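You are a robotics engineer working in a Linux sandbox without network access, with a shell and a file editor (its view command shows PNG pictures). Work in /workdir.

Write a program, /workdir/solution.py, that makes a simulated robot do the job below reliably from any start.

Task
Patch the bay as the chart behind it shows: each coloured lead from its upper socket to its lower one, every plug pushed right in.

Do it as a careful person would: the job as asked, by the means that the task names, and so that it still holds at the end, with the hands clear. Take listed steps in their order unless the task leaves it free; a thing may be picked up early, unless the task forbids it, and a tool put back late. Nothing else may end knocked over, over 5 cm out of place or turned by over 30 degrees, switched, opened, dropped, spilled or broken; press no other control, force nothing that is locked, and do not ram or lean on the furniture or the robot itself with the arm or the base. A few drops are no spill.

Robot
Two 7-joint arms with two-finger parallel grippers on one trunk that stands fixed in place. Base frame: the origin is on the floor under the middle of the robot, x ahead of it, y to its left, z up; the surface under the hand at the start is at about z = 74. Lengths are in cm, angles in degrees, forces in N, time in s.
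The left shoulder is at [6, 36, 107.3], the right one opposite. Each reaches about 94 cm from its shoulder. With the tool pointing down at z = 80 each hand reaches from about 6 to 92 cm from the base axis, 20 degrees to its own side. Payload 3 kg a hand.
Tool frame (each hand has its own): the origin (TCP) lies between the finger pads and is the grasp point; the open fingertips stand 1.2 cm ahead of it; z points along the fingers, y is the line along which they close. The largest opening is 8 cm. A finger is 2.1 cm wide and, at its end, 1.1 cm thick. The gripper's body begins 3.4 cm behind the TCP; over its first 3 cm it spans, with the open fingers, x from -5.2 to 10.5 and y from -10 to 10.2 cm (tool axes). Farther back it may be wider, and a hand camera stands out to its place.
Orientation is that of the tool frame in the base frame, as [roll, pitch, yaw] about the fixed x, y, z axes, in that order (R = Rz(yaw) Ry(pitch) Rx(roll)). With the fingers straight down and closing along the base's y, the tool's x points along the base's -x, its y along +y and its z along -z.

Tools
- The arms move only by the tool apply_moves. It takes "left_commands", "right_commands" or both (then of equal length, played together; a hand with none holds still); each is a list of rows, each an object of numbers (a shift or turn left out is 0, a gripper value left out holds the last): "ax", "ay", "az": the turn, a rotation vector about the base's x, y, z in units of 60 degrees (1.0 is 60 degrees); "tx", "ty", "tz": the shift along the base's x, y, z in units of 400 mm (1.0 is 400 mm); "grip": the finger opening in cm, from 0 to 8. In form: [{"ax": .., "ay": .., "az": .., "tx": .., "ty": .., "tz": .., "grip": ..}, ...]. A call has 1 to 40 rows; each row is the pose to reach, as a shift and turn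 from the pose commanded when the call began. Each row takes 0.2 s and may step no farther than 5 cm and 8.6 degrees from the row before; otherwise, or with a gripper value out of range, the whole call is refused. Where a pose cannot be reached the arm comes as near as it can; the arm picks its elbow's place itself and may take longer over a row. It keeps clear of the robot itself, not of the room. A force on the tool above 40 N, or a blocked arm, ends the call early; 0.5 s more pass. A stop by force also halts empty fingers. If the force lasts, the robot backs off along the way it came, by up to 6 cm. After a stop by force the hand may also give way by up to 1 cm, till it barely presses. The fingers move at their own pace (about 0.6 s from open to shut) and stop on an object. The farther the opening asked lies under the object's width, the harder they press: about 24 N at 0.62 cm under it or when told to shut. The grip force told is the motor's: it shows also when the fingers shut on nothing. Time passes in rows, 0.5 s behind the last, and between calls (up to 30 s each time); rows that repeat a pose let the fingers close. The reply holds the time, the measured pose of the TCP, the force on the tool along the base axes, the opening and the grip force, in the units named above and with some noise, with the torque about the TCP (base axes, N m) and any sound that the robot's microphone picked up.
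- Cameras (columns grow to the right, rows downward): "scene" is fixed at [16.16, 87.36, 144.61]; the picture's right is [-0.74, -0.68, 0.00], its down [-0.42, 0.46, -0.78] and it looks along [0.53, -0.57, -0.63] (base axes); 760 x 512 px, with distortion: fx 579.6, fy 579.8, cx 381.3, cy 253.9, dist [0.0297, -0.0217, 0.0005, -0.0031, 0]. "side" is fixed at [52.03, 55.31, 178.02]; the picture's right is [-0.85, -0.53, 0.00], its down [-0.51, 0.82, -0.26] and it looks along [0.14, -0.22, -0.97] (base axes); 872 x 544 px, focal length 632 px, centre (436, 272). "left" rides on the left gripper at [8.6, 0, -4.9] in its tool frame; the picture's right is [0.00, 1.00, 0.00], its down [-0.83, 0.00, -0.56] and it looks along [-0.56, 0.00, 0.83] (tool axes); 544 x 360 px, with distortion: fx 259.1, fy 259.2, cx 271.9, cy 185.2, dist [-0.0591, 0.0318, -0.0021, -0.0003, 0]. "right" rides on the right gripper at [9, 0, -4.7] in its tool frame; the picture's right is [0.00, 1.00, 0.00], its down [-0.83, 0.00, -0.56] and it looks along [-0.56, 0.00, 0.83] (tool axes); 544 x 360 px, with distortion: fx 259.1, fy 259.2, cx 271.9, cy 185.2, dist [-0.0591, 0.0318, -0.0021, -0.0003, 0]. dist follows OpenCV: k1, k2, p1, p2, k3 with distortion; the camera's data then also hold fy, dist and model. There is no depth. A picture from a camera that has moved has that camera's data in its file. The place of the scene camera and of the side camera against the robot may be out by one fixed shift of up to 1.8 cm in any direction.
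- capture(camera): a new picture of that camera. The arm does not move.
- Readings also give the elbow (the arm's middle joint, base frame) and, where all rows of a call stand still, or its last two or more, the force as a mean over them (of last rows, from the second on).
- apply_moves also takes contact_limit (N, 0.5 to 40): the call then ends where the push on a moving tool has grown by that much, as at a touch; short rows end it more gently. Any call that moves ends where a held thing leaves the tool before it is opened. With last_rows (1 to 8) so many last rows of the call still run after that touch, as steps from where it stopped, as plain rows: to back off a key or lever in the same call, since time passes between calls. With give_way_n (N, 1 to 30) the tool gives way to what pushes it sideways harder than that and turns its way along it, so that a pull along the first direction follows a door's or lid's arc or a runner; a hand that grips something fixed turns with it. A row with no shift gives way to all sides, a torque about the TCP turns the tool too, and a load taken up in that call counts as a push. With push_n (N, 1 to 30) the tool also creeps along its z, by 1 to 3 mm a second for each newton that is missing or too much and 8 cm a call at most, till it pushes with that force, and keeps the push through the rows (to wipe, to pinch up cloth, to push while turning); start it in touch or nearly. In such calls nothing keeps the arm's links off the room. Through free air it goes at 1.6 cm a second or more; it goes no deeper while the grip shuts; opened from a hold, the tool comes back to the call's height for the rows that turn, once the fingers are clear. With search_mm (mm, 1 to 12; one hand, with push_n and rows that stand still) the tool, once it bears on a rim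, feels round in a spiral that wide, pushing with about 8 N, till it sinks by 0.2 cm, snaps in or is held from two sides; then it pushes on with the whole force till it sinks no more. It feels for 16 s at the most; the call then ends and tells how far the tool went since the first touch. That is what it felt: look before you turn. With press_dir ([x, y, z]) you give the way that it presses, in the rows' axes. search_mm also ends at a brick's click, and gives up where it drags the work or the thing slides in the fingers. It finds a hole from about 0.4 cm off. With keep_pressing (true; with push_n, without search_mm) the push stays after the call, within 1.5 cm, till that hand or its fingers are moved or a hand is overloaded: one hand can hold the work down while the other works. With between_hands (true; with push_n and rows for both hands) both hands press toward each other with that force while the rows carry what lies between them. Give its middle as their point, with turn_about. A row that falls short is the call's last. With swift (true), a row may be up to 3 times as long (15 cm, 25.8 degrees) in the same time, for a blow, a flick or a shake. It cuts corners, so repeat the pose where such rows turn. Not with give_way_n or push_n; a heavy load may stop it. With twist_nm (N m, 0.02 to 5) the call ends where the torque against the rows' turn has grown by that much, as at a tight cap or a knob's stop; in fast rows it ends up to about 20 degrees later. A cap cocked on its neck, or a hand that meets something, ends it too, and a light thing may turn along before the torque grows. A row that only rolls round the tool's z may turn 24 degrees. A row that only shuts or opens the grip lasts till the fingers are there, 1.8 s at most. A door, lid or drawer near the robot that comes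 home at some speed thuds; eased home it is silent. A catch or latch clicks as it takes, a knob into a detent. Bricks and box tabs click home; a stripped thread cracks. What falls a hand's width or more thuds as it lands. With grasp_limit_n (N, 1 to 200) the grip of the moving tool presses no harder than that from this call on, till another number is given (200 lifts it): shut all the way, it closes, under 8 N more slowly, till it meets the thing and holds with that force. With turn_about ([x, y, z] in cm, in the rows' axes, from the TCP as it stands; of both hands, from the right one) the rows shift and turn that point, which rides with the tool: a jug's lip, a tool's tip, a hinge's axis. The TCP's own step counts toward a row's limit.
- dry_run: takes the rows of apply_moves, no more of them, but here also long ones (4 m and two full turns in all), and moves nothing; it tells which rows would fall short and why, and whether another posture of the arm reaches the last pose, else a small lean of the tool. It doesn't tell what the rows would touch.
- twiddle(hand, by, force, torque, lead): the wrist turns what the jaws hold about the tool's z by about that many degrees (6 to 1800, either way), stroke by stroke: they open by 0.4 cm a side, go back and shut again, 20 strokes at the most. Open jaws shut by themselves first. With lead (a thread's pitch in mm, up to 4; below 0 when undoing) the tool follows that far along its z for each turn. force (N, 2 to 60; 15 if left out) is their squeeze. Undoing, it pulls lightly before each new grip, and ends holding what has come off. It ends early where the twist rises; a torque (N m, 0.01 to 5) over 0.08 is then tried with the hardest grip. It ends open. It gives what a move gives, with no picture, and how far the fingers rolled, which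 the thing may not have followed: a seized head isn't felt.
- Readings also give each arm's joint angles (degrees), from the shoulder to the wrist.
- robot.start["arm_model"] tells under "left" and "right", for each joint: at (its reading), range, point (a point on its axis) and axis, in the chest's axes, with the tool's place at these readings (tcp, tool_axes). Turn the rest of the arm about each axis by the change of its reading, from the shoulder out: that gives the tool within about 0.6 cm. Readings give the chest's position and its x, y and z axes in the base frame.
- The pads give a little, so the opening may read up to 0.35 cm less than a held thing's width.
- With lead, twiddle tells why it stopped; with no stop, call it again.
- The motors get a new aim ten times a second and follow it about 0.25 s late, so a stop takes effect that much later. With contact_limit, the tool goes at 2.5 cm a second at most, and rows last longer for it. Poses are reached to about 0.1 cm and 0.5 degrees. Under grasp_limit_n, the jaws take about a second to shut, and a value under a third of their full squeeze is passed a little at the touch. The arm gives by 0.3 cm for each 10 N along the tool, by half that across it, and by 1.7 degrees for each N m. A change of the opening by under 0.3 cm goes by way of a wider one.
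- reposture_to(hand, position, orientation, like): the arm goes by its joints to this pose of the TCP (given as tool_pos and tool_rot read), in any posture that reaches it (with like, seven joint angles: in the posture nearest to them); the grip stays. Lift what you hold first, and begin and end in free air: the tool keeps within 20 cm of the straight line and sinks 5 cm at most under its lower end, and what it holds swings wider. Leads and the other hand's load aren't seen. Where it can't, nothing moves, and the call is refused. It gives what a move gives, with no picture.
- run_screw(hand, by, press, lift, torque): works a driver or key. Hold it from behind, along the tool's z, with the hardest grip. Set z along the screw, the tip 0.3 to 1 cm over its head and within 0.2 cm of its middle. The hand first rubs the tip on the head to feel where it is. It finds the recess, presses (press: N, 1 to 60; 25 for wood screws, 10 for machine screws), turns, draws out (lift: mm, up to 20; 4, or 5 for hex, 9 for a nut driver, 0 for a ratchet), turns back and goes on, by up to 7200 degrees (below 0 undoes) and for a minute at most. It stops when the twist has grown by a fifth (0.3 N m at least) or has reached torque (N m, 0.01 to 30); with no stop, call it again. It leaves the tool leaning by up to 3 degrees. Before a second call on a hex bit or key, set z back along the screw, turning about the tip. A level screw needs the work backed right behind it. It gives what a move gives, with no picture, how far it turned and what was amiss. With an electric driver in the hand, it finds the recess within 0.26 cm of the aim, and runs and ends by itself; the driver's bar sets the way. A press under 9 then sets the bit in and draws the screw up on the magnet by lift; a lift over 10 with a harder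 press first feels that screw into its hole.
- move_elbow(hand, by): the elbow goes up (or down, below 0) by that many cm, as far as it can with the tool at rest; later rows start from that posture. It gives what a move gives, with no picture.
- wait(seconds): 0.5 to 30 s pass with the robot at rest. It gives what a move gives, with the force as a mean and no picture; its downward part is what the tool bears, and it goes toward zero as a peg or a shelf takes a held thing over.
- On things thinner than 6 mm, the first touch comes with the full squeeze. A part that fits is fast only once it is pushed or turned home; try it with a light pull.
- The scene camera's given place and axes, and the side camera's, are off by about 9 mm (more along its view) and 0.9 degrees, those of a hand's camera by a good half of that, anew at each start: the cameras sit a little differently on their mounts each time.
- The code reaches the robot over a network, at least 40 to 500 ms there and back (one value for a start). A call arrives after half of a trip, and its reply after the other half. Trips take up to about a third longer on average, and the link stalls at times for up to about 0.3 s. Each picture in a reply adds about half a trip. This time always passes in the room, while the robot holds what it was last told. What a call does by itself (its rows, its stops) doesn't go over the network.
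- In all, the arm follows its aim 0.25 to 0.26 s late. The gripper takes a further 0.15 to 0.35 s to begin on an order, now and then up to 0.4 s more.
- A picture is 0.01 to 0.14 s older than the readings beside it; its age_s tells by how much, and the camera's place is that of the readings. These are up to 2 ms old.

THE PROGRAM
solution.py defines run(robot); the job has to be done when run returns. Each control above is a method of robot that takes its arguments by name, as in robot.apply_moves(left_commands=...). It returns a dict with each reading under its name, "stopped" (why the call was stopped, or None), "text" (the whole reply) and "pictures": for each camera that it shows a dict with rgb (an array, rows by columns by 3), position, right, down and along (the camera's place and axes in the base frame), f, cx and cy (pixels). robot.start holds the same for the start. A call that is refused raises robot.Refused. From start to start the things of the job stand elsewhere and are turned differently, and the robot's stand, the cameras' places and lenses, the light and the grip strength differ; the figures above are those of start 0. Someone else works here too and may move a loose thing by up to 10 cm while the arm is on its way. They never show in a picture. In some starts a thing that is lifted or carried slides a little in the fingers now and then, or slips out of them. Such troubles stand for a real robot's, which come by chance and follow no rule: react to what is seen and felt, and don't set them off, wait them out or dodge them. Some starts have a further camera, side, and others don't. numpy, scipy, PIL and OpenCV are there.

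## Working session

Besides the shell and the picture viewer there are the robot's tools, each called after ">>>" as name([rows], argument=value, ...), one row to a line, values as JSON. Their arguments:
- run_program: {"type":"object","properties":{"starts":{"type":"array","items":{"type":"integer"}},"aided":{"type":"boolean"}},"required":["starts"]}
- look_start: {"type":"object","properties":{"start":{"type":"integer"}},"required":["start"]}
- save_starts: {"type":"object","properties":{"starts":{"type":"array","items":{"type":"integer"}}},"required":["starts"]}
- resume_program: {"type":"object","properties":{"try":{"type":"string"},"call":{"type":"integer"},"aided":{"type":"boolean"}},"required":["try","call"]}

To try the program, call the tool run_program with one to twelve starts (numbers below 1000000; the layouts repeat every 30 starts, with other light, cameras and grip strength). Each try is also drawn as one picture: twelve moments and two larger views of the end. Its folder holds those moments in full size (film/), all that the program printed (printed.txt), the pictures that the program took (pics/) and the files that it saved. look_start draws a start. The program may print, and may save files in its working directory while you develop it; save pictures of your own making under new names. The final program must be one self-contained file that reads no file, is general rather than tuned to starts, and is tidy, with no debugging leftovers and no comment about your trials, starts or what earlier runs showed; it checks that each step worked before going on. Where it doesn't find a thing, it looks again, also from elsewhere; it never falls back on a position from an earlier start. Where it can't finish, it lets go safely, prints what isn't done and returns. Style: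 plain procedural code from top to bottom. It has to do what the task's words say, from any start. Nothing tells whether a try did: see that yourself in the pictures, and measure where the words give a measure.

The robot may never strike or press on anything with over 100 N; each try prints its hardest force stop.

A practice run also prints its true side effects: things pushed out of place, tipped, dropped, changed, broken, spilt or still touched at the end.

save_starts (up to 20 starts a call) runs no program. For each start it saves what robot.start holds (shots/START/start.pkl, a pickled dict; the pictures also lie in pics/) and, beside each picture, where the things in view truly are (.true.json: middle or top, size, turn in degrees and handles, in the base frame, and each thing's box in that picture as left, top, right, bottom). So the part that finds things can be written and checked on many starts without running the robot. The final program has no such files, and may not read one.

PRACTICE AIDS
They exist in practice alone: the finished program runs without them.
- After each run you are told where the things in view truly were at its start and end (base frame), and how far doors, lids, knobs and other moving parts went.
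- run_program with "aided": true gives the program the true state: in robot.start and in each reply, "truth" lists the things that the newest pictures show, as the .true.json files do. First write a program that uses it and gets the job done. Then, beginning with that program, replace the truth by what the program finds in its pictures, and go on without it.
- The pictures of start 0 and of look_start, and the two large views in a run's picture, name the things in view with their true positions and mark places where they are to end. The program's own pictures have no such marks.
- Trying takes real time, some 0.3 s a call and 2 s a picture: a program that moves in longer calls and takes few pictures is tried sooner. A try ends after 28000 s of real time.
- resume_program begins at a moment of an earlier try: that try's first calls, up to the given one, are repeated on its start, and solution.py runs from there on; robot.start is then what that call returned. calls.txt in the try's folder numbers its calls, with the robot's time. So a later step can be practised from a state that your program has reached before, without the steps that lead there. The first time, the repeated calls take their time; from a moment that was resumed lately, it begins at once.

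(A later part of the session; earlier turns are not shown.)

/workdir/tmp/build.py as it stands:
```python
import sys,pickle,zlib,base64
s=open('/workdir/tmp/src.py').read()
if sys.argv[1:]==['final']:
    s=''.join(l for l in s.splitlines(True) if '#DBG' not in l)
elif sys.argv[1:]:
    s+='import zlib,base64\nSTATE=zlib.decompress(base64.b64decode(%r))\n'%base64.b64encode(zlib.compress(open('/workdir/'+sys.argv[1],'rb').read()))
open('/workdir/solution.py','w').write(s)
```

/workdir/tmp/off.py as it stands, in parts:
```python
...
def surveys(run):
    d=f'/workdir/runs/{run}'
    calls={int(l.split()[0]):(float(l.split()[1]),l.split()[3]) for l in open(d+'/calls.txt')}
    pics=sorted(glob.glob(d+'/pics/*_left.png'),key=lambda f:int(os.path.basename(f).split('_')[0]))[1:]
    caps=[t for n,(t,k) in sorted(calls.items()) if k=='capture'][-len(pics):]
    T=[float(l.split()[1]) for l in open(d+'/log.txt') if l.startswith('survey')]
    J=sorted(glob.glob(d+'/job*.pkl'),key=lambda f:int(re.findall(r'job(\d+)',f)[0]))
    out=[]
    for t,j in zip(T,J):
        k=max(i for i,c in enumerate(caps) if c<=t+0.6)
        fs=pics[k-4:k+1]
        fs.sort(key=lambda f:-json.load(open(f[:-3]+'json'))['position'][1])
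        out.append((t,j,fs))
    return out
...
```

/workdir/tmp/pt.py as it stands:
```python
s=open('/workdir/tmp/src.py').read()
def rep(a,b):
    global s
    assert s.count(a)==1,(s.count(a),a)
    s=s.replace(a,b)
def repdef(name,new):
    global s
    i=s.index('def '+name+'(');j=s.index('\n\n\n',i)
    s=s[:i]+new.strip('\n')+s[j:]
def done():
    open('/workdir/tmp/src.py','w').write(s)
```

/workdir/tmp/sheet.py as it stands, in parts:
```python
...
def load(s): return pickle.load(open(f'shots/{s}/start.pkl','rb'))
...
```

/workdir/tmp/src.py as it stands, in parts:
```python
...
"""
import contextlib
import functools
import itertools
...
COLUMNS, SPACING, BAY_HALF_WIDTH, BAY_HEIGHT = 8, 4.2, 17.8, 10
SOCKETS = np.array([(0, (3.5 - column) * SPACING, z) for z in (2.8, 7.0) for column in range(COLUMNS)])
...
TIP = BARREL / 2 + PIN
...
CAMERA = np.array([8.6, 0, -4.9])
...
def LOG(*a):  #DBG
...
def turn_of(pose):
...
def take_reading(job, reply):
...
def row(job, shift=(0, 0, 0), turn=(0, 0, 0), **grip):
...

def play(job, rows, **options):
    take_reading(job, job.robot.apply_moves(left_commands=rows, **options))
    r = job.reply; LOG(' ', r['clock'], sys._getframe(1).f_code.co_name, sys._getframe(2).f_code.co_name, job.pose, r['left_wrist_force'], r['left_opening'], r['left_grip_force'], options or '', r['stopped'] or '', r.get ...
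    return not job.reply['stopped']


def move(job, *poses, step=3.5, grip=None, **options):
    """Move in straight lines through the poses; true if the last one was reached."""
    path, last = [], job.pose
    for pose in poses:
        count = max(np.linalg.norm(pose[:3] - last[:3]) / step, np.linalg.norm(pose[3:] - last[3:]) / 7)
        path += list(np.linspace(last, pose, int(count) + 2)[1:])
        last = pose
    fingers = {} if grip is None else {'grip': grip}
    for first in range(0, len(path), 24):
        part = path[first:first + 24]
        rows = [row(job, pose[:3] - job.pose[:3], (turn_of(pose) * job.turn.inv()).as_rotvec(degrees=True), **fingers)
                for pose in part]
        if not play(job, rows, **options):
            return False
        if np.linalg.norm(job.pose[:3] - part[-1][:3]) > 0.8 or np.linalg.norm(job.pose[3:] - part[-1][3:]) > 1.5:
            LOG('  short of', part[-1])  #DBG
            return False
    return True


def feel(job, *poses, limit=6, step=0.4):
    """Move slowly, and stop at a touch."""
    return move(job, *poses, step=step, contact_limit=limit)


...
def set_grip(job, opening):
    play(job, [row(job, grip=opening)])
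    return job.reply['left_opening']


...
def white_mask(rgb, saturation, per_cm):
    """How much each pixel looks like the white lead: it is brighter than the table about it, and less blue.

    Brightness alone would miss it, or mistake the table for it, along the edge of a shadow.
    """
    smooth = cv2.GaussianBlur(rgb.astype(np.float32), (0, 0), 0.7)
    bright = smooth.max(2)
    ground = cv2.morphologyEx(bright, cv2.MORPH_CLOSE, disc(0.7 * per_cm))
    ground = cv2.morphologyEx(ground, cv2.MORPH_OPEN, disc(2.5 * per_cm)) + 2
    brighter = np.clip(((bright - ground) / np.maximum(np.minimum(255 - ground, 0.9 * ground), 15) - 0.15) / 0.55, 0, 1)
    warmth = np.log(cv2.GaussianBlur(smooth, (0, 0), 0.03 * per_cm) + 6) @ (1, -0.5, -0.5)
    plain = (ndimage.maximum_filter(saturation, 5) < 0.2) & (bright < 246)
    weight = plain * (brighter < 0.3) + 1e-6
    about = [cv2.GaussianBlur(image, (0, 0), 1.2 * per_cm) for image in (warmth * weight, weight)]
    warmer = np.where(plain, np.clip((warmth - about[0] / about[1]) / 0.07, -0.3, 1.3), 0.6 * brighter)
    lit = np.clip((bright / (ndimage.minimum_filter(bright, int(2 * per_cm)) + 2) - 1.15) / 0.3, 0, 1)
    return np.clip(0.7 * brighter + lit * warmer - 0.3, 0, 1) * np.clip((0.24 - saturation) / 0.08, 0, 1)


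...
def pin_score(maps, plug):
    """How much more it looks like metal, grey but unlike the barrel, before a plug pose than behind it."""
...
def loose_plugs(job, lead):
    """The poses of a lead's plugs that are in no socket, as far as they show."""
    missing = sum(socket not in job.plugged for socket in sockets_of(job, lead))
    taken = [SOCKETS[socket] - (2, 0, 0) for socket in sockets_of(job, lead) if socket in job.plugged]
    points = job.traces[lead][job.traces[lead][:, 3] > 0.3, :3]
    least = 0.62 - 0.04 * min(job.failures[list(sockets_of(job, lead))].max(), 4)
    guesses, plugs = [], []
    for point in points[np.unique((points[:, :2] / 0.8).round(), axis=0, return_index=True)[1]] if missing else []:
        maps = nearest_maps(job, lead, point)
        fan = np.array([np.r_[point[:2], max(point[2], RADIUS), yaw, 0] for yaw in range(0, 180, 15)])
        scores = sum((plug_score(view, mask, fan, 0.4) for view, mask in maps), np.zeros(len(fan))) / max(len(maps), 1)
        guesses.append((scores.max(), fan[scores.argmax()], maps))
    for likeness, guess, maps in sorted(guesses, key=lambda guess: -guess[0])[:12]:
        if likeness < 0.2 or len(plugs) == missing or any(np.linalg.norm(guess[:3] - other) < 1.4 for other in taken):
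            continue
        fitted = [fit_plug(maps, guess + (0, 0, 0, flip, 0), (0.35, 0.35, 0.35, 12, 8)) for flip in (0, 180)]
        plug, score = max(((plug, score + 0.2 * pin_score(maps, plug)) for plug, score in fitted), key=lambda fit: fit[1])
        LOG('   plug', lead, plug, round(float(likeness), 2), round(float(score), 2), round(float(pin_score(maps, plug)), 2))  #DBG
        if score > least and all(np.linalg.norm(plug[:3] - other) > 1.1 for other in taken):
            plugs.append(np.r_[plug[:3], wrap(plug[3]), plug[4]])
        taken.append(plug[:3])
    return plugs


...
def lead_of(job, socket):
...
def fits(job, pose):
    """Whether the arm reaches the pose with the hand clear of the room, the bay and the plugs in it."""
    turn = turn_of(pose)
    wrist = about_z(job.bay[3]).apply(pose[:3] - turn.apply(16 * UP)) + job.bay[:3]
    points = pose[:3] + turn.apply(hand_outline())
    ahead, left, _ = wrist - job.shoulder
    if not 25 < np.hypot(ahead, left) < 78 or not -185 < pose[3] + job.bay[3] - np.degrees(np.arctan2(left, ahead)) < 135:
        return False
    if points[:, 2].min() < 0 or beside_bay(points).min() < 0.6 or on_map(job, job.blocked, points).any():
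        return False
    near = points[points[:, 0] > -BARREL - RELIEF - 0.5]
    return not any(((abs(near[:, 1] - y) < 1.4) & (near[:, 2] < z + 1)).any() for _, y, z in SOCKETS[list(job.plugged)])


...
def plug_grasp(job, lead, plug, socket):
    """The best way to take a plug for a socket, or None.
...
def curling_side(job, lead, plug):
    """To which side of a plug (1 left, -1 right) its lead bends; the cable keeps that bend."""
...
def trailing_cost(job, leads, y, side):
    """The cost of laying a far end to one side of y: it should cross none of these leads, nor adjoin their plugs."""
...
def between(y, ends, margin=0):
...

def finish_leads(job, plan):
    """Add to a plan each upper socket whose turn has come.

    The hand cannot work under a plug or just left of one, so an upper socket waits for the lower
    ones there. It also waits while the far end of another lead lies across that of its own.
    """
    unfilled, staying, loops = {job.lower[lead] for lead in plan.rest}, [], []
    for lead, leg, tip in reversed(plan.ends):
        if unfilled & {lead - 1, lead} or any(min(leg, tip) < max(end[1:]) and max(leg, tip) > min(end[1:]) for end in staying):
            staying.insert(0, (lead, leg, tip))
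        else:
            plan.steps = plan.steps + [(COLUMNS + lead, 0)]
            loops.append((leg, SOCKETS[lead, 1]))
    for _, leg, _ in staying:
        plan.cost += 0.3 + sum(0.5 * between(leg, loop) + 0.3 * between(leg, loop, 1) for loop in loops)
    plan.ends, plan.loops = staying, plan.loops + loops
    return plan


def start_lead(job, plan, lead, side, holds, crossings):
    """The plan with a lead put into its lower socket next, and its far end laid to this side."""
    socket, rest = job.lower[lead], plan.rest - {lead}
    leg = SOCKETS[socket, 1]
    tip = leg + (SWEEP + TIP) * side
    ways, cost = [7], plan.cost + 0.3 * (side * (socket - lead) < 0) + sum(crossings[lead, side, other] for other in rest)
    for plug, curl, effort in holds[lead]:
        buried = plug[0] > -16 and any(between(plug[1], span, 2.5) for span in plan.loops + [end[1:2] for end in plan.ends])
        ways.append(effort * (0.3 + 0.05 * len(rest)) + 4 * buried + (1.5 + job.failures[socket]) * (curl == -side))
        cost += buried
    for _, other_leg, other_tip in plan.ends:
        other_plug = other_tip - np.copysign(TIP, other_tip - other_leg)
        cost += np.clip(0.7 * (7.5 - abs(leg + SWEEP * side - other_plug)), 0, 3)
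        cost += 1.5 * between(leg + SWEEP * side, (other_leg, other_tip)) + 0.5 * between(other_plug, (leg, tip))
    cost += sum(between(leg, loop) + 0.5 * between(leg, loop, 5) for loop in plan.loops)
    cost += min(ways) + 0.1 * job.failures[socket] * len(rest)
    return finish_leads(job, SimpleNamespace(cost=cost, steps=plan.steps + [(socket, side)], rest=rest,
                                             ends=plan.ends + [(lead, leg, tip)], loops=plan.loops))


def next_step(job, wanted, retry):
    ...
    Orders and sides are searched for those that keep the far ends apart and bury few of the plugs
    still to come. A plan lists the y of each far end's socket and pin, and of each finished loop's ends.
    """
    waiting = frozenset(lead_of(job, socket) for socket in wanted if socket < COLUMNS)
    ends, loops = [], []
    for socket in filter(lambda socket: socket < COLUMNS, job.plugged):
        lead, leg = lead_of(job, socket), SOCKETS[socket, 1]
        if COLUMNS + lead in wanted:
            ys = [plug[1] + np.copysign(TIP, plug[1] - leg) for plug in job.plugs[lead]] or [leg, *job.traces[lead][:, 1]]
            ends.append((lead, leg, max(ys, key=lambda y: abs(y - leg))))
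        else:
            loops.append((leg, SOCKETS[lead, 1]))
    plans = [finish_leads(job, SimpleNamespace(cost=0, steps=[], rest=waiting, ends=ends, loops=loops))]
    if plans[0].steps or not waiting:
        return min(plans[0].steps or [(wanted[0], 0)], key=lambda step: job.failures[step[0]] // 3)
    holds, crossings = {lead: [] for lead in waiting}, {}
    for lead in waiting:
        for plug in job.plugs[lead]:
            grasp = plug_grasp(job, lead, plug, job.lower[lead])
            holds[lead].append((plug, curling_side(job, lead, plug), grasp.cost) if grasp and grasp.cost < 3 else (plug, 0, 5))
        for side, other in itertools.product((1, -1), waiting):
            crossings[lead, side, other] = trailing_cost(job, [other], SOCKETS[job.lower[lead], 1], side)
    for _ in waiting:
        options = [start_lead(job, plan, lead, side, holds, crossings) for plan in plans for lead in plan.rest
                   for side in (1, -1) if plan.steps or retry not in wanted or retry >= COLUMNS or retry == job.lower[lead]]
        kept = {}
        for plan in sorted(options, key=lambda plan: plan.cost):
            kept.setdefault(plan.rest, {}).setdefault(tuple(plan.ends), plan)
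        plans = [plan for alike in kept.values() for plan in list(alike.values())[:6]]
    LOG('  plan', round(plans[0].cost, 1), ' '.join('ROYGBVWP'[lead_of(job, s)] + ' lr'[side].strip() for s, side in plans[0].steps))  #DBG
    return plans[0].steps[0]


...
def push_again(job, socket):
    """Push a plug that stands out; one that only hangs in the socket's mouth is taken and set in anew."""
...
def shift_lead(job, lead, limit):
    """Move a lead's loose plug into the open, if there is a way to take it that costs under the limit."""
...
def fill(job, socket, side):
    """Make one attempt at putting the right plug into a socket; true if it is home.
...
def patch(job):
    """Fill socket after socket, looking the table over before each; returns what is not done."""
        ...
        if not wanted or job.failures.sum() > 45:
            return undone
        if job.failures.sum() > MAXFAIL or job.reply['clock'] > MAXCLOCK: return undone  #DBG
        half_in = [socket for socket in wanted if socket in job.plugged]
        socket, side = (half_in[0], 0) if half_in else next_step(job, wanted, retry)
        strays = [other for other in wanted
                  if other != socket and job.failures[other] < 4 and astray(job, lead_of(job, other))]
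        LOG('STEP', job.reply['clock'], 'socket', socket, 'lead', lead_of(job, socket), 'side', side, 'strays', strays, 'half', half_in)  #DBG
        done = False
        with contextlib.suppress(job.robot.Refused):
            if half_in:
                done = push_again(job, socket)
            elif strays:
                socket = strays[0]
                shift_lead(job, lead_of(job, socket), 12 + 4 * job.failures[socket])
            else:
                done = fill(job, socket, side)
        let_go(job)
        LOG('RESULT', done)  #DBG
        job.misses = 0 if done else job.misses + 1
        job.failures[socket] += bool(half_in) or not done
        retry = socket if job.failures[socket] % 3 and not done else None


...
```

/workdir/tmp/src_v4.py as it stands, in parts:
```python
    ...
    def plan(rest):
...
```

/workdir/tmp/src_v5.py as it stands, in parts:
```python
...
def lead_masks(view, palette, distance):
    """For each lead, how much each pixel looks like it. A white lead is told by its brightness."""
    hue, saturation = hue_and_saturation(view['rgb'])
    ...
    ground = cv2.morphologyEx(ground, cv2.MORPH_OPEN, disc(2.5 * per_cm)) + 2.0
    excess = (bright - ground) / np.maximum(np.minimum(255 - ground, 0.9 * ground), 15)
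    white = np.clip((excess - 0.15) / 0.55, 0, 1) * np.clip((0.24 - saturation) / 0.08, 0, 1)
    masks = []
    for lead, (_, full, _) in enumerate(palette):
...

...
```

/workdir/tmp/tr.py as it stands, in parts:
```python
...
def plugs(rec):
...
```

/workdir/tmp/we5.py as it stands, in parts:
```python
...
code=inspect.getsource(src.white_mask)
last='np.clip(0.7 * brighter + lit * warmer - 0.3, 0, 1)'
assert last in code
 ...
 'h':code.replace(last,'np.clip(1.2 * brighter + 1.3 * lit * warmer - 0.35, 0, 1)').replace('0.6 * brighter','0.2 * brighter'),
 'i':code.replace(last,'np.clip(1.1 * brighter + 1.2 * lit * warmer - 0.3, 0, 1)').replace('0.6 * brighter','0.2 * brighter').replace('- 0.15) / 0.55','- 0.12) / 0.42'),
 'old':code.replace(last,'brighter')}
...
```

```bash
cd /workdir/tmp; cat > p8.py <<'P'
from pt import *
rep("""    brighter = np.clip(((bright - ground) / np.maximum(np.minimum(255 - ground, 0.9 * ground), 15) - 0.15) / 0.55, 0, 1)
""","""    excess = (bright - ground) / np.maximum(np.minimum(255 - ground, 0.9 * ground), 15)
    brighter = np.clip((excess - 0.12) / 0.42, 0, 1)
""")
rep("0.6 * brighter)","0.2 * brighter)")
rep("np.clip(0.7 * brighter + lit * warmer - 0.3, 0, 1)","np.clip(1.1 * brighter + 1.2 * lit * warmer - 0.3, 0, 1)")
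done()
P
python3 p8.py; cd ..; bash tmp/lg.sh 024_start102 1385 1460 | grep -v "^ plug\|^ bay\|hover\|withdraw" | cut -c1-150; python3 - <<'P'
import subprocess,cv2,numpy as np
ims=[]
for run,t,st in (('024_start107',650,'2'),('024_start107',693,'2'),('024_start113',586,'2'),('024_start93',526,'2'),('024_start93',575,'2'),('024_start102',1420,'2')):
    subprocess.run(['python3','tmp/sv.py',run,str(t-8),str(t+12),st,'1','544']);ims.append(cv2.imread('tmp/v.png')[:360])
cv2.imwrite('tmp/v.png',np.vstack([np.hstack(ims[:3]),np.hstack(ims[3:])]))
P
```

```text
 1385.2 move feel [ -5.04 -14.73 7.86 0.22 6.6 ] [0.0, 0.5, 0.1] 1.24 34.1 {cl6}
 1386.9 move feel [ -4.28 -14.66 7.86 0.15 6.3 ] [-0.7, -0.5, 0.2] 1.24 33.9 {cl5}
 1389.8 move feel [ -2.76 -14.59 7.69 0.32 6.2 ] [1.9, 0.9, -2.6] 1.24 33.4 {cl5} TOUCH
 direct [ 1.09 0.11 -0.14 0.32 -0.27]
 1391.5 start_pin plug_up [ -2.64 -14.59 7.72 0.43 6. ] [-7.6, 1.8, -0.5] 1.24 34.1 {push_n: 8, }
 pushed [ 1.21 0.11 -0.11 0.43 -0.47]
 pin [ 1.21 0.11 -0.11 0.43 -0.47]
 1393.0 start_pin plug_up [ -2.36 -14.59 7.87 -0.07 3.2 ] [-2.5, 2.3, -2.0] 1.24 34.2 {turn_about: [3.03, -0.10, -0.72], push_n: 8, }
 rock [ 1.49 0.11 0.04 -0.07 -3.27]
 1394.6 set_grip plug_up [ -2.29 -14.66 7.95 -0.07 3.2 ] [1.6, -0.8, 0.5] 2.15 0.2
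 1397.1 move feel [ -5.75 -14.57 7.55 0.14 27. ] [-0.1, -1.1, -0.4] 2.15 0.0 {cl6}
 1398.0 move feel [ -6.04 -14.74 7.66 0.18 27. ] [0.3, -0.6, 0.2] 2.15 0.1 {cl6}
 1399.3 set_grip push_home [ -6.01 -14.71 7.58 -0.28 27.2 ] [0.6, -0.2, -0.2] 0.96 0.2
 1403.0 move feel [ -3.69 -14.67 7.54 0.23 26.9 ] [-0.6, 2.4, 0.4] 1.27 21.7 {cl17}
 home 15 -0.33 False False
 1404.6 set_grip push_home [ -3.69 -14.8 7.53 0.23 26.9 ] [0.6, 0.2, 0.7] 2.16 0.1
 1406.3 move push_home [ -5.53 -14.81 7.62 0.33 26.9 ] [-0.2, 0.2, -0.7] 2.16 0.0
RESULT False
survey 1419.0 unseen [] emptied set() [110, 119, 130, 115, 121, 116, 98, 122]
 out 15 [ -1.8 -14.7 7. 0. 0. ] 0.8 0.69
STEP 1419.0 socket 15 lead 7 side 0 strays [] half [15]
 out 15 [ -1.8 -14.7 7. 0. 0. ] 0.8 0.69
 1430.6 move feel [ -6.49 -14.91 15.79 -0.37 27.1 ] [0.0, 0.2, -0.8] 2.21 0.1 {cl6}
 1436.0 move feel [ -6.46 -14.58 7.53 0.16 26.7 ] [-0.8, -0.3, -0.4] 2.21 0.1 {cl6}
 1437.0 move feel [ -5.82 -14.74 7.63 0.13 27.1 ] [-0.3, 0.2, -1.1] 2.21 0.1 {cl6}
 1437.9 move feel [ -5.98 -14.67 7.61 -0.37 27.1 ] [0.0, 0.2, -0.6] 2.21 0.0 {cl6}
 1439.2 set_grip push_home [ -5.99 -14.67 7.6 -0.37 27.1 ] [-0.2, 0.7, 0.5] 0.89 0.3
 1442.8 move feel [ -4.13 -14.65 7.54 0.03 26.8 ] [-2.0, 0.3, 0.0] 0.89 0.3 {cl17} TOUCH
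 home 15 0.11 True True
 1444.3 move push_home [ -5.44 -14.61 7.62 0.03 27.4 ] [-0.7, -0.1, 0.7] 2.16 0.0
RESULT True
survey 1457.0 unseen [] emptied set() [111, 108, 131, 107, 125, 132, 96, 118]
```

View /workdir/tmp/v.png

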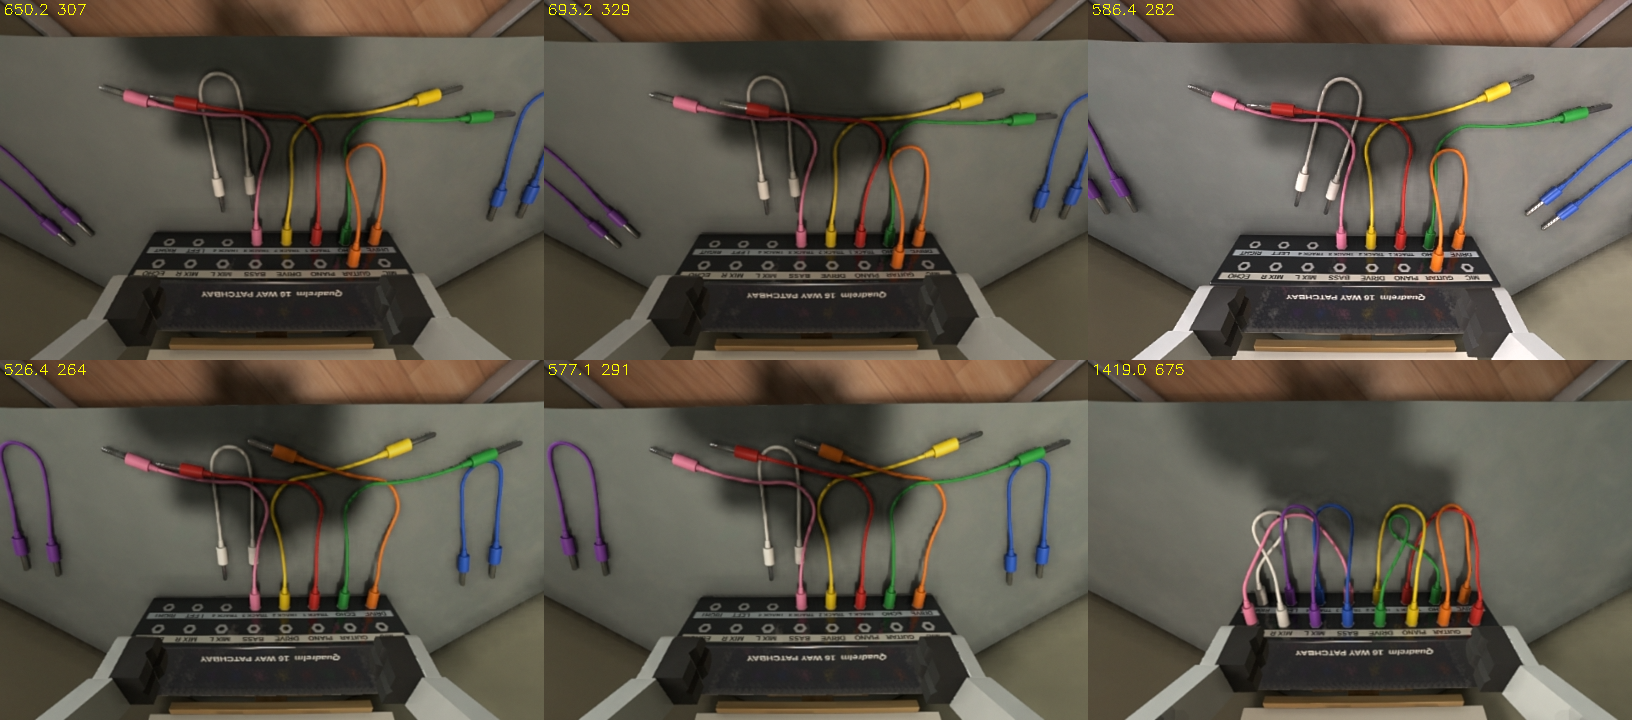

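```bash
cd /workdir; grep -a -B1 "short of" runs/02[0-4]*/log.txt | cut -c1-220 | head -30; grep -a -h "stopped" runs/02[134]*/log.txt | sed 's/.*stopped in row [0-9]* //' | cut -c1-70 | sort | uniq -c; cat tmp/dec.py; python3 - <<'P'
import pickle,glob,numpy as np
A=[]
for f in glob.glob('shots/*/start.pkl'):
    s=pickle.load(open(f,'rb'));A.append(s['left_tool_pos']+s['left_tool_rot']+s['right_tool_pos']+s['right_tool_rot'])
A=np.array(A);print(len(A),abs(A).min(0),abs(A).max(0))
P
```

```text
runs/021_start38/log.txt-  679.3 move withdraw [-20.04  10.86  21.07 109.66   7.9 ] [-0.6, -0.2, -0.8] 1.52 0.0   
runs/021_start38/log.txt:  short of [-19.75  10.8   22.   109.74   7.8 ]
--
runs/021_start44/log.txt-  720.6 move withdraw [-17.58  16.24  21.09 102.7    6.4 ] [-0.7, 1.2, -0.5] 1.46 0.0   
runs/021_start44/log.txt:  short of [-17.4   16.3   22.   102.67   6.2 ]
--
runs/023_start75/log.txt-  1286.1 move look [-17.97   2.57  12.37  -0.29  -0.1 ] [0.3, -0.4, 0.0] 7.99 0.2   
runs/023_start75/log.txt:  short of [-18.52   2.17  11.92  -0.42   0.  ]
     33 (left hand): it sank and bears again, or is held from two sides; the c
    901 (left hand): the force on the tool changed by as much as was asked; th
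      3 (left hand): the force on the tool passed its limit at 40 N (the readi
# dec.py RUN:t:lead ... : shift decisions on a saved survey, with stubbed motion
from plans import *
def stub(name):
    def f(job,*poses,**k):
        print('    ',name,*[p.round(1) for p in poses if isinstance(p,np.ndarray)]);job.pose=poses[-1];return True
    return f
for n in 'carry','feel','carry_lead': setattr(src,n,stub(n))
def take(job,lead,g): job.pose=g.pose;return True
src.take_plug=src.take_cable=take
for spec in sys.argv[1:]:
    run,t0,lead=spec.split(':');lead=int(lead)
    t,job=min(jobs(run),key=lambda a:abs(a[0]-float(t0)))
    print('==',run,t,'ROYGBVWP'[lead],[p.round(1) for p in job.plugs[lead]])
    src.LOG=lambda *a:print('  ',re.sub(r'\s+',' ',re.sub(r'array|np.float64|namespace','',' '.join(map(str,a)))))
    shift_lead(job,lead,99)
30 [2.5140e+01 3.3840e+01 1.0217e+02 1.8000e+02 0.0000e+00 1.8000e+02
 4.0710e+01 3.0000e-02 1.0257e+02 1.8000e+02 0.0000e+00 1.8000e+02] [ 53.1   73.38 112.25 180.     0.   180.    68.65   7.49 112.92 180.
   0.   180.  ]
```

```bash
cd /workdir/tmp; cat > p9.py <<'P'
from pt import *
rep("import contextlib\n","")
rep('''def play(job, rows, **options):
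    take_reading(job, job.robot.apply_moves(left_commands=rows, **options))
''','''def play(job, rows, **options):
    """Run the rows with the left hand; true if they ran to their end."""
    try:
        take_reading(job, job.robot.apply_moves(left_commands=rows, **options))
    except job.robot.Refused:
        LOG('  REFUSED', sys.exc_info()[1])  #DBG
        return False
''')
rep('''    path, last = [], job.pose
    for pose in poses:
''','''    askew = (turn_of(job.pose) * job.turn.inv()).as_rotvec(degrees=True)
    if np.linalg.norm(askew) > 4:
        play(job, [row(job, turn=askew * part) for part in np.linspace(0, 1, 12)])
    path, last = [], job.pose
    for pose in poses:
''')
rep('''        done = False
        with contextlib.suppress(job.robot.Refused):
            if half_in:
                done = push_again(job, socket)
            elif strays:
                socket = strays[0]
                shift_lead(job, lead_of(job, socket), 12 + 4 * job.failures[socket])
            else:
                done = fill(job, socket, side)
''','''        if half_in:
            done = push_again(job, socket)
        elif strays:
            socket, done = strays[0], False
            shift_lead(job, lead_of(job, socket), 12 + 4 * job.failures[socket])
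        else:
            done = fill(job, socket, side)
''')
# long lines
rep('''        plug, score = max(((plug, score + 0.2 * pin_score(maps, plug)) for plug, score in fitted), key=lambda fit: fit[1])
''','''        scores = [score + 0.2 * pin_score(maps, plug) for plug, score in fitted]
        plug, score = fitted[np.argmax(scores)][0], max(scores)
''')
rep('''    ahead, left, _ = wrist - job.shoulder
    if not 25 < np.hypot(ahead, left) < 78 or not -185 < pose[3] + job.bay[3] - np.degrees(np.arctan2(left, ahead)) < 135:
''','''    ahead, left, _ = wrist - job.shoulder
    twist = pose[3] + job.bay[3] - np.degrees(np.arctan2(left, ahead))
    if not (25 < np.hypot(ahead, left) < 78 and -185 < twist < 135):
''')
rep('''        if unfilled & {lead - 1, lead} or any(min(leg, tip) < max(end[1:]) and max(leg, tip) > min(end[1:]) for end in staying):
''','''        covered = any(min(leg, tip) < max(end[1:]) and max(leg, tip) > min(end[1:]) for end in staying)
        if covered or unfilled & {lead - 1, lead}:
''')
rep('''    ways, cost = [7], plan.cost + 0.3 * (side * (socket - lead) < 0) + sum(crossings[lead, side, other] for other in rest)
    for plug, curl, effort in holds[lead]:
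        buried = plug[0] > -16 and any(between(plug[1], span, 2.5) for span in plan.loops + [end[1:2] for end in plan.ends])
''','''    cost = plan.cost + 0.3 * (side * (socket - lead) < 0) + sum(crossings[lead, side, other] for other in rest)
    ways, spans = [7], plan.loops + [end[1:2] for end in plan.ends]
    for plug, curl, effort in holds[lead]:
        buried = plug[0] > -16 and any(between(plug[1], span, 2.5) for span in spans)
''')
rep('''            ys = [plug[1] + np.copysign(TIP, plug[1] - leg) for plug in job.plugs[lead]] or [leg, *job.traces[lead][:, 1]]
            ends.append((lead, leg, max(ys, key=lambda y: abs(y - leg))))
''','''            pins = [plug[1] + np.copysign(TIP, plug[1] - leg) for plug in job.plugs[lead]]
            ends.append((lead, leg, max(pins or [leg, *job.traces[lead][:, 1]], key=lambda y: abs(y - leg))))
''')
rep('''    holds, crossings = {lead: [] for lead in waiting}, {}
    for lead in waiting:
        for plug in job.plugs[lead]:
            grasp = plug_grasp(job, lead, plug, job.lower[lead])
            holds[lead].append((plug, curling_side(job, lead, plug), grasp.cost) if grasp and grasp.cost < 3 else (plug, 0, 5))
        for side, other in itertools.product((1, -1), waiting):
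            crossings[lead, side, other] = trailing_cost(job, [other], SOCKETS[job.lower[lead], 1], side)
    for _ in waiting:
        options = [start_lead(job, plan, lead, side, holds, crossings) for plan in plans for lead in plan.rest
                   for side in (1, -1) if plan.steps or retry not in wanted or retry >= COLUMNS or retry == job.lower[lead]]
''','''    holds = {lead: ways_to_hold(job, lead) for lead in waiting}
    crossings = {(lead, side, other): trailing_cost(job, [other], SOCKETS[job.lower[lead], 1], side)
                 for lead, side, other in itertools.product(waiting, (1, -1), waiting)}
    openers = [lead for lead in waiting if job.lower[lead] == retry] or waiting
    for _ in waiting:
        options = [start_lead(job, plan, lead, side, holds, crossings) for plan in plans
                   for lead in (plan.rest if plan.steps else openers) for side in (1, -1)]
''')
rep('''def finish_leads(job, plan):''','''def ways_to_hold(job, lead):
    """(place, curling side, effort) for each plug of a free lead; if none shows, for its point nearest the bay."""
    holds = []
    for plug in job.plugs[lead]:
        grasp = plug_grasp(job, lead, plug, job.lower[lead])
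        holds.append((plug, curling_side(job, lead, plug), grasp.cost) if grasp and grasp.cost < 3 else (plug, 0, 5))
    return holds or [(point, 0, 5) for point in sorted(job.traces[lead], key=beside_bay)[:1]]


def finish_leads(job, plan):''')
done()
P
python3 p9.py; cat > fz.py <<'P'
# fuzz: a fake robot with random outcomes and wrong pictures; looks only for exceptions and endless loops
from off import *
import random,traceback,time
from scipy.spatial.transform import Rotation as R
cv2.setNumThreads(1)
src.TRUTH=src.SAVE=lambda *a:None;src.MAXFAIL=99;src.MAXCLOCK=1e9
seed=int(sys.argv[1]);random.seed(seed)
class Stop(Exception):pass
class Fake:
    class Refused(Exception):pass
    def __init__(s,job,S,mode):
        s.p=np.array([60,35,100.]);s.r=R.from_euler('xyz',[180,0,180],degrees=True);s.o=8;s.S=S;s.mode=mode;s.n=0;s.job=job;s.cur=random.choice(S)
    def reply(s,stop=None):
        return dict(clock=s.n,left_tool_pos=s.p.tolist(),left_tool_rot=s.r.as_euler('xyz',degrees=True).tolist(),left_opening=s.o,left_grip_force=25*(s.o<1.5),left_wrist_force=[0,0,0],stopped=stop,text=random.choice(['snap','']))
    def apply_moves(s,left_commands,**k):
        s.n+=1
        if time.time()>s.end: raise Stop
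        assert 1<=len(left_commands)<=40
        lt,lr=np.zeros(3),R.identity()
        for r in left_commands:
            t=40*np.array([r['tx'],r['ty'],r['tz']]);q=R.from_rotvec(60*np.array([r['ax'],r['ay'],r['az']]),degrees=True)
            assert np.isfinite(t).all()
            if np.linalg.norm(t-lt)>5 or np.degrees((q*lr.inv()).magnitude())>8.6 or not 0<=r.get('grip',1)<=8: print('refused',r,traceback.extract_stack()[-4].name);raise s.Refused
            lt,lr=t,q
        stop='x' if 'contact_limit' in k and random.random()<0.1 else None
        r=random.choice(left_commands) if stop else left_commands[-1]
        s.p=s.p+40*np.array([r['tx'],r['ty'],r['tz']]);s.r=R.from_rotvec(60*np.array([r['ax'],r['ay'],r['az']]),degrees=True)*s.r
        if random.random()<0.01: s.r=R.from_rotvec([12,0,0],degrees=True)*s.r
        if 'grip' in r: s.o=r['grip'] or random.choice([1.22,1.22,1.22,0.3,0.3,0,7.5])
        elif random.random()<0.02 and s.o<1.5: s.o=0
        return s.reply(stop)
    def wait(s,seconds): return s.reply()
    def capture(s,camera):
        eye=s.p+s.r.apply(CAMERA);v=dict(min(map(load,s.cur[2]),key=lambda v:np.linalg.norm(v['position']-eye)))
        if s.mode=='blank': v['rgb']=np.full_like(v['rgb'],120)
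        if s.mode=='black': v['rgb']=np.zeros_like(v['rgb'])
        if s.mode=='nored': v['rgb']=np.minimum(v['rgb'],v['rgb'][...,1:2])
        if random.random()<0.05: s.cur=random.choice(s.S)
        return dict(pictures=dict(left=v))
real=plug_score
for k in range(int(sys.argv[2])):
    run=random.choice([r for r in os.listdir('../runs') if r[:3] in('023','024')]);S=surveys(run);mode=random.choice(['ok','ok','ok','blank','black','nored'])
    t,j,fs=random.choice(S[1:]);job=SimpleNamespace(**pickle.load(open(j,'rb')));job.failures[:]=random.choice([0,0,2])
    job.robot=Fake(job,S,mode);job.robot.cur=(t,j,fs);job.robot.end=time.time()+45;take_reading(job,job.robot.reply())
    src.plug_score=lambda view,mask,plugs,edge:real(view,mask,plugs,edge)+(0.5 if sys._getframe(1).f_code.co_name=='take_plug' else 0)
    try: print(run,t,mode,patch(job))
    except Stop: print(run,t,mode,'calls',job.robot.n,'fails',job.failures.sum())
    except Exception: print(run,t,mode);traceback.print_exc(limit=-3)
P
export OMP_NUM_THREADS=1 OPENBLAS_NUM_THREADS=1; (python3 fz.py 1 11 > c1.txt 2>&1 &); python3 fz.py 2 11 2>&1 | cut -c1-200; sleep 15; cut -c1-200 c1.txt
```

```text
024_start112 302.0 ok calls 68 fails 2
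refused {'tx': 0.0, 'ty': 0.0, 'tz': 0.0, 'ax': 0.0, 'ay': 0.0, 'az': 0.0, 'grip': 8.7} shut_on
023_start73 983.6 ok calls 96 fails 37
023_start62 1326.8 ok calls 135 fails 7
023_start79 320.3 black [0, 2, 5, 6, 7, 8, 9, 10, 11, 12, 13, 14, 15]
refused {'tx': 0.0, 'ty': 0.0, 'tz': 0.0, 'ax': 0.0, 'ay': 0.0, 'az': 0.0, 'grip': 8.7} shut_on
refused {'tx': -0.00304599201483127, 'ty': -0.010645678195812618, 'tz': 0.034019216181411946, 'ax': -0.20000000000000048, 'ay': 1.2717535960756262e-17, 'az': -4.580414409648739e-16} feel
024_start91 1250.5 nored calls 96 fails 6
023_start80 1584.9 black []
refused {'tx': -0.004917074051823405, 'ty': -0.07230371800366754, 'tz': -0.040548421744735476, 'ax': -0.19995862093723074, 'ay': -0.011838173374382373, 'az': 0.008910181915145386, 'grip': 8} look
refused {'tx': 0.0, 'ty': 0.0, 'tz': 0.0, 'ax': 0.0, 'ay': 0.0, 'az': 0.0, 'grip': 8.7} shut_on
024_start115 1176.6 ok calls 111 fails 38
024_start102 135.7 ok calls 46 fails 3
023_start72 785.5 ok calls 111 fails 2
024_start97 1522.6 black []
024_start94 417.7 ok calls 64 fails 5
```

```bash
cd /workdir/tmp; while pgrep -f "fz.py 1" >/dev/null; do sleep 2; done; cut -c1-160 c1.txt; cat > p10.py <<'P'
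from pt import *
rep("play(job, [row(job, grip=opening)])","play(job, [row(job, grip=min(opening, 8))])")
done()
P
python3 p10.py; cd ..; cp tmp/src.py tmp/src_v7.py; python3 tmp/build.py final; python3 -m py_compile solution.py; awk 'length>120{print FILENAME": "FNR": "length}' solution.py; python3 tmp/build.py; cd tmp; python3 plans.py 024_start116 024_start93 024_start91
```

```text
023_start66 295.5 black calls 71 fails 14
024_start115 768.2 ok calls 90 fails 3
refused {'tx': 0.0, 'ty': 0.0, 'tz': 0.0, 'ax': 0.0, 'ay': 0.0, 'az': 0.0, 'grip': 8.7} shut_on
024_start97 1211.3 ok calls 96 fails 5
024_start107 133.3 nored calls 107 fails 37
024_start108 426.6 black [0, 2, 5, 6, 8, 9, 10, 11, 12, 13, 14, 15]
023_start80 1073.9 ok calls 82 fails 38
refused {'tx': 0.0, 'ty': 0.0, 'tz': 0.0, 'ax': 0.0, 'ay': 0.0, 'az': 0.0, 'grip': 8.7} shut_on
024_start93 264.1 nored calls 69 fails 7
023_start79 140.4 blank calls 56 fails 11
refused {'tx': 0.0, 'ty': 0.0, 'tz': 0.0, 'ax': 0.0, 'ay': 0.0, 'az': 0.0, 'grip': 8.7} shut_on
024_start113 741.9 ok calls 111 fails 5
refused {'tx': 0.0, 'ty': 0.0, 'tz': 0.0, 'ax': 0.0, 'ay': 0.0, 'az': 0.0, 'grip': 8.7} shut_on
023_start69 1032.5 ok calls 61 fails 5
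024_start102 1419.0 black []
024_start116   plan 15.5 Pl Gr Yr Rl Y Br B Ol O R G Vr V Wr W P 1.5 s
024_start93   plan 12.5 Pr Yl Or Gl Rr R G O Y Vr Wl Bl B W V P 1.7 s
024_start91   plan 14.2 Pr Or Rl R Yl Gl G Y O Wl Vr Bl B V W P 1.7 s
```

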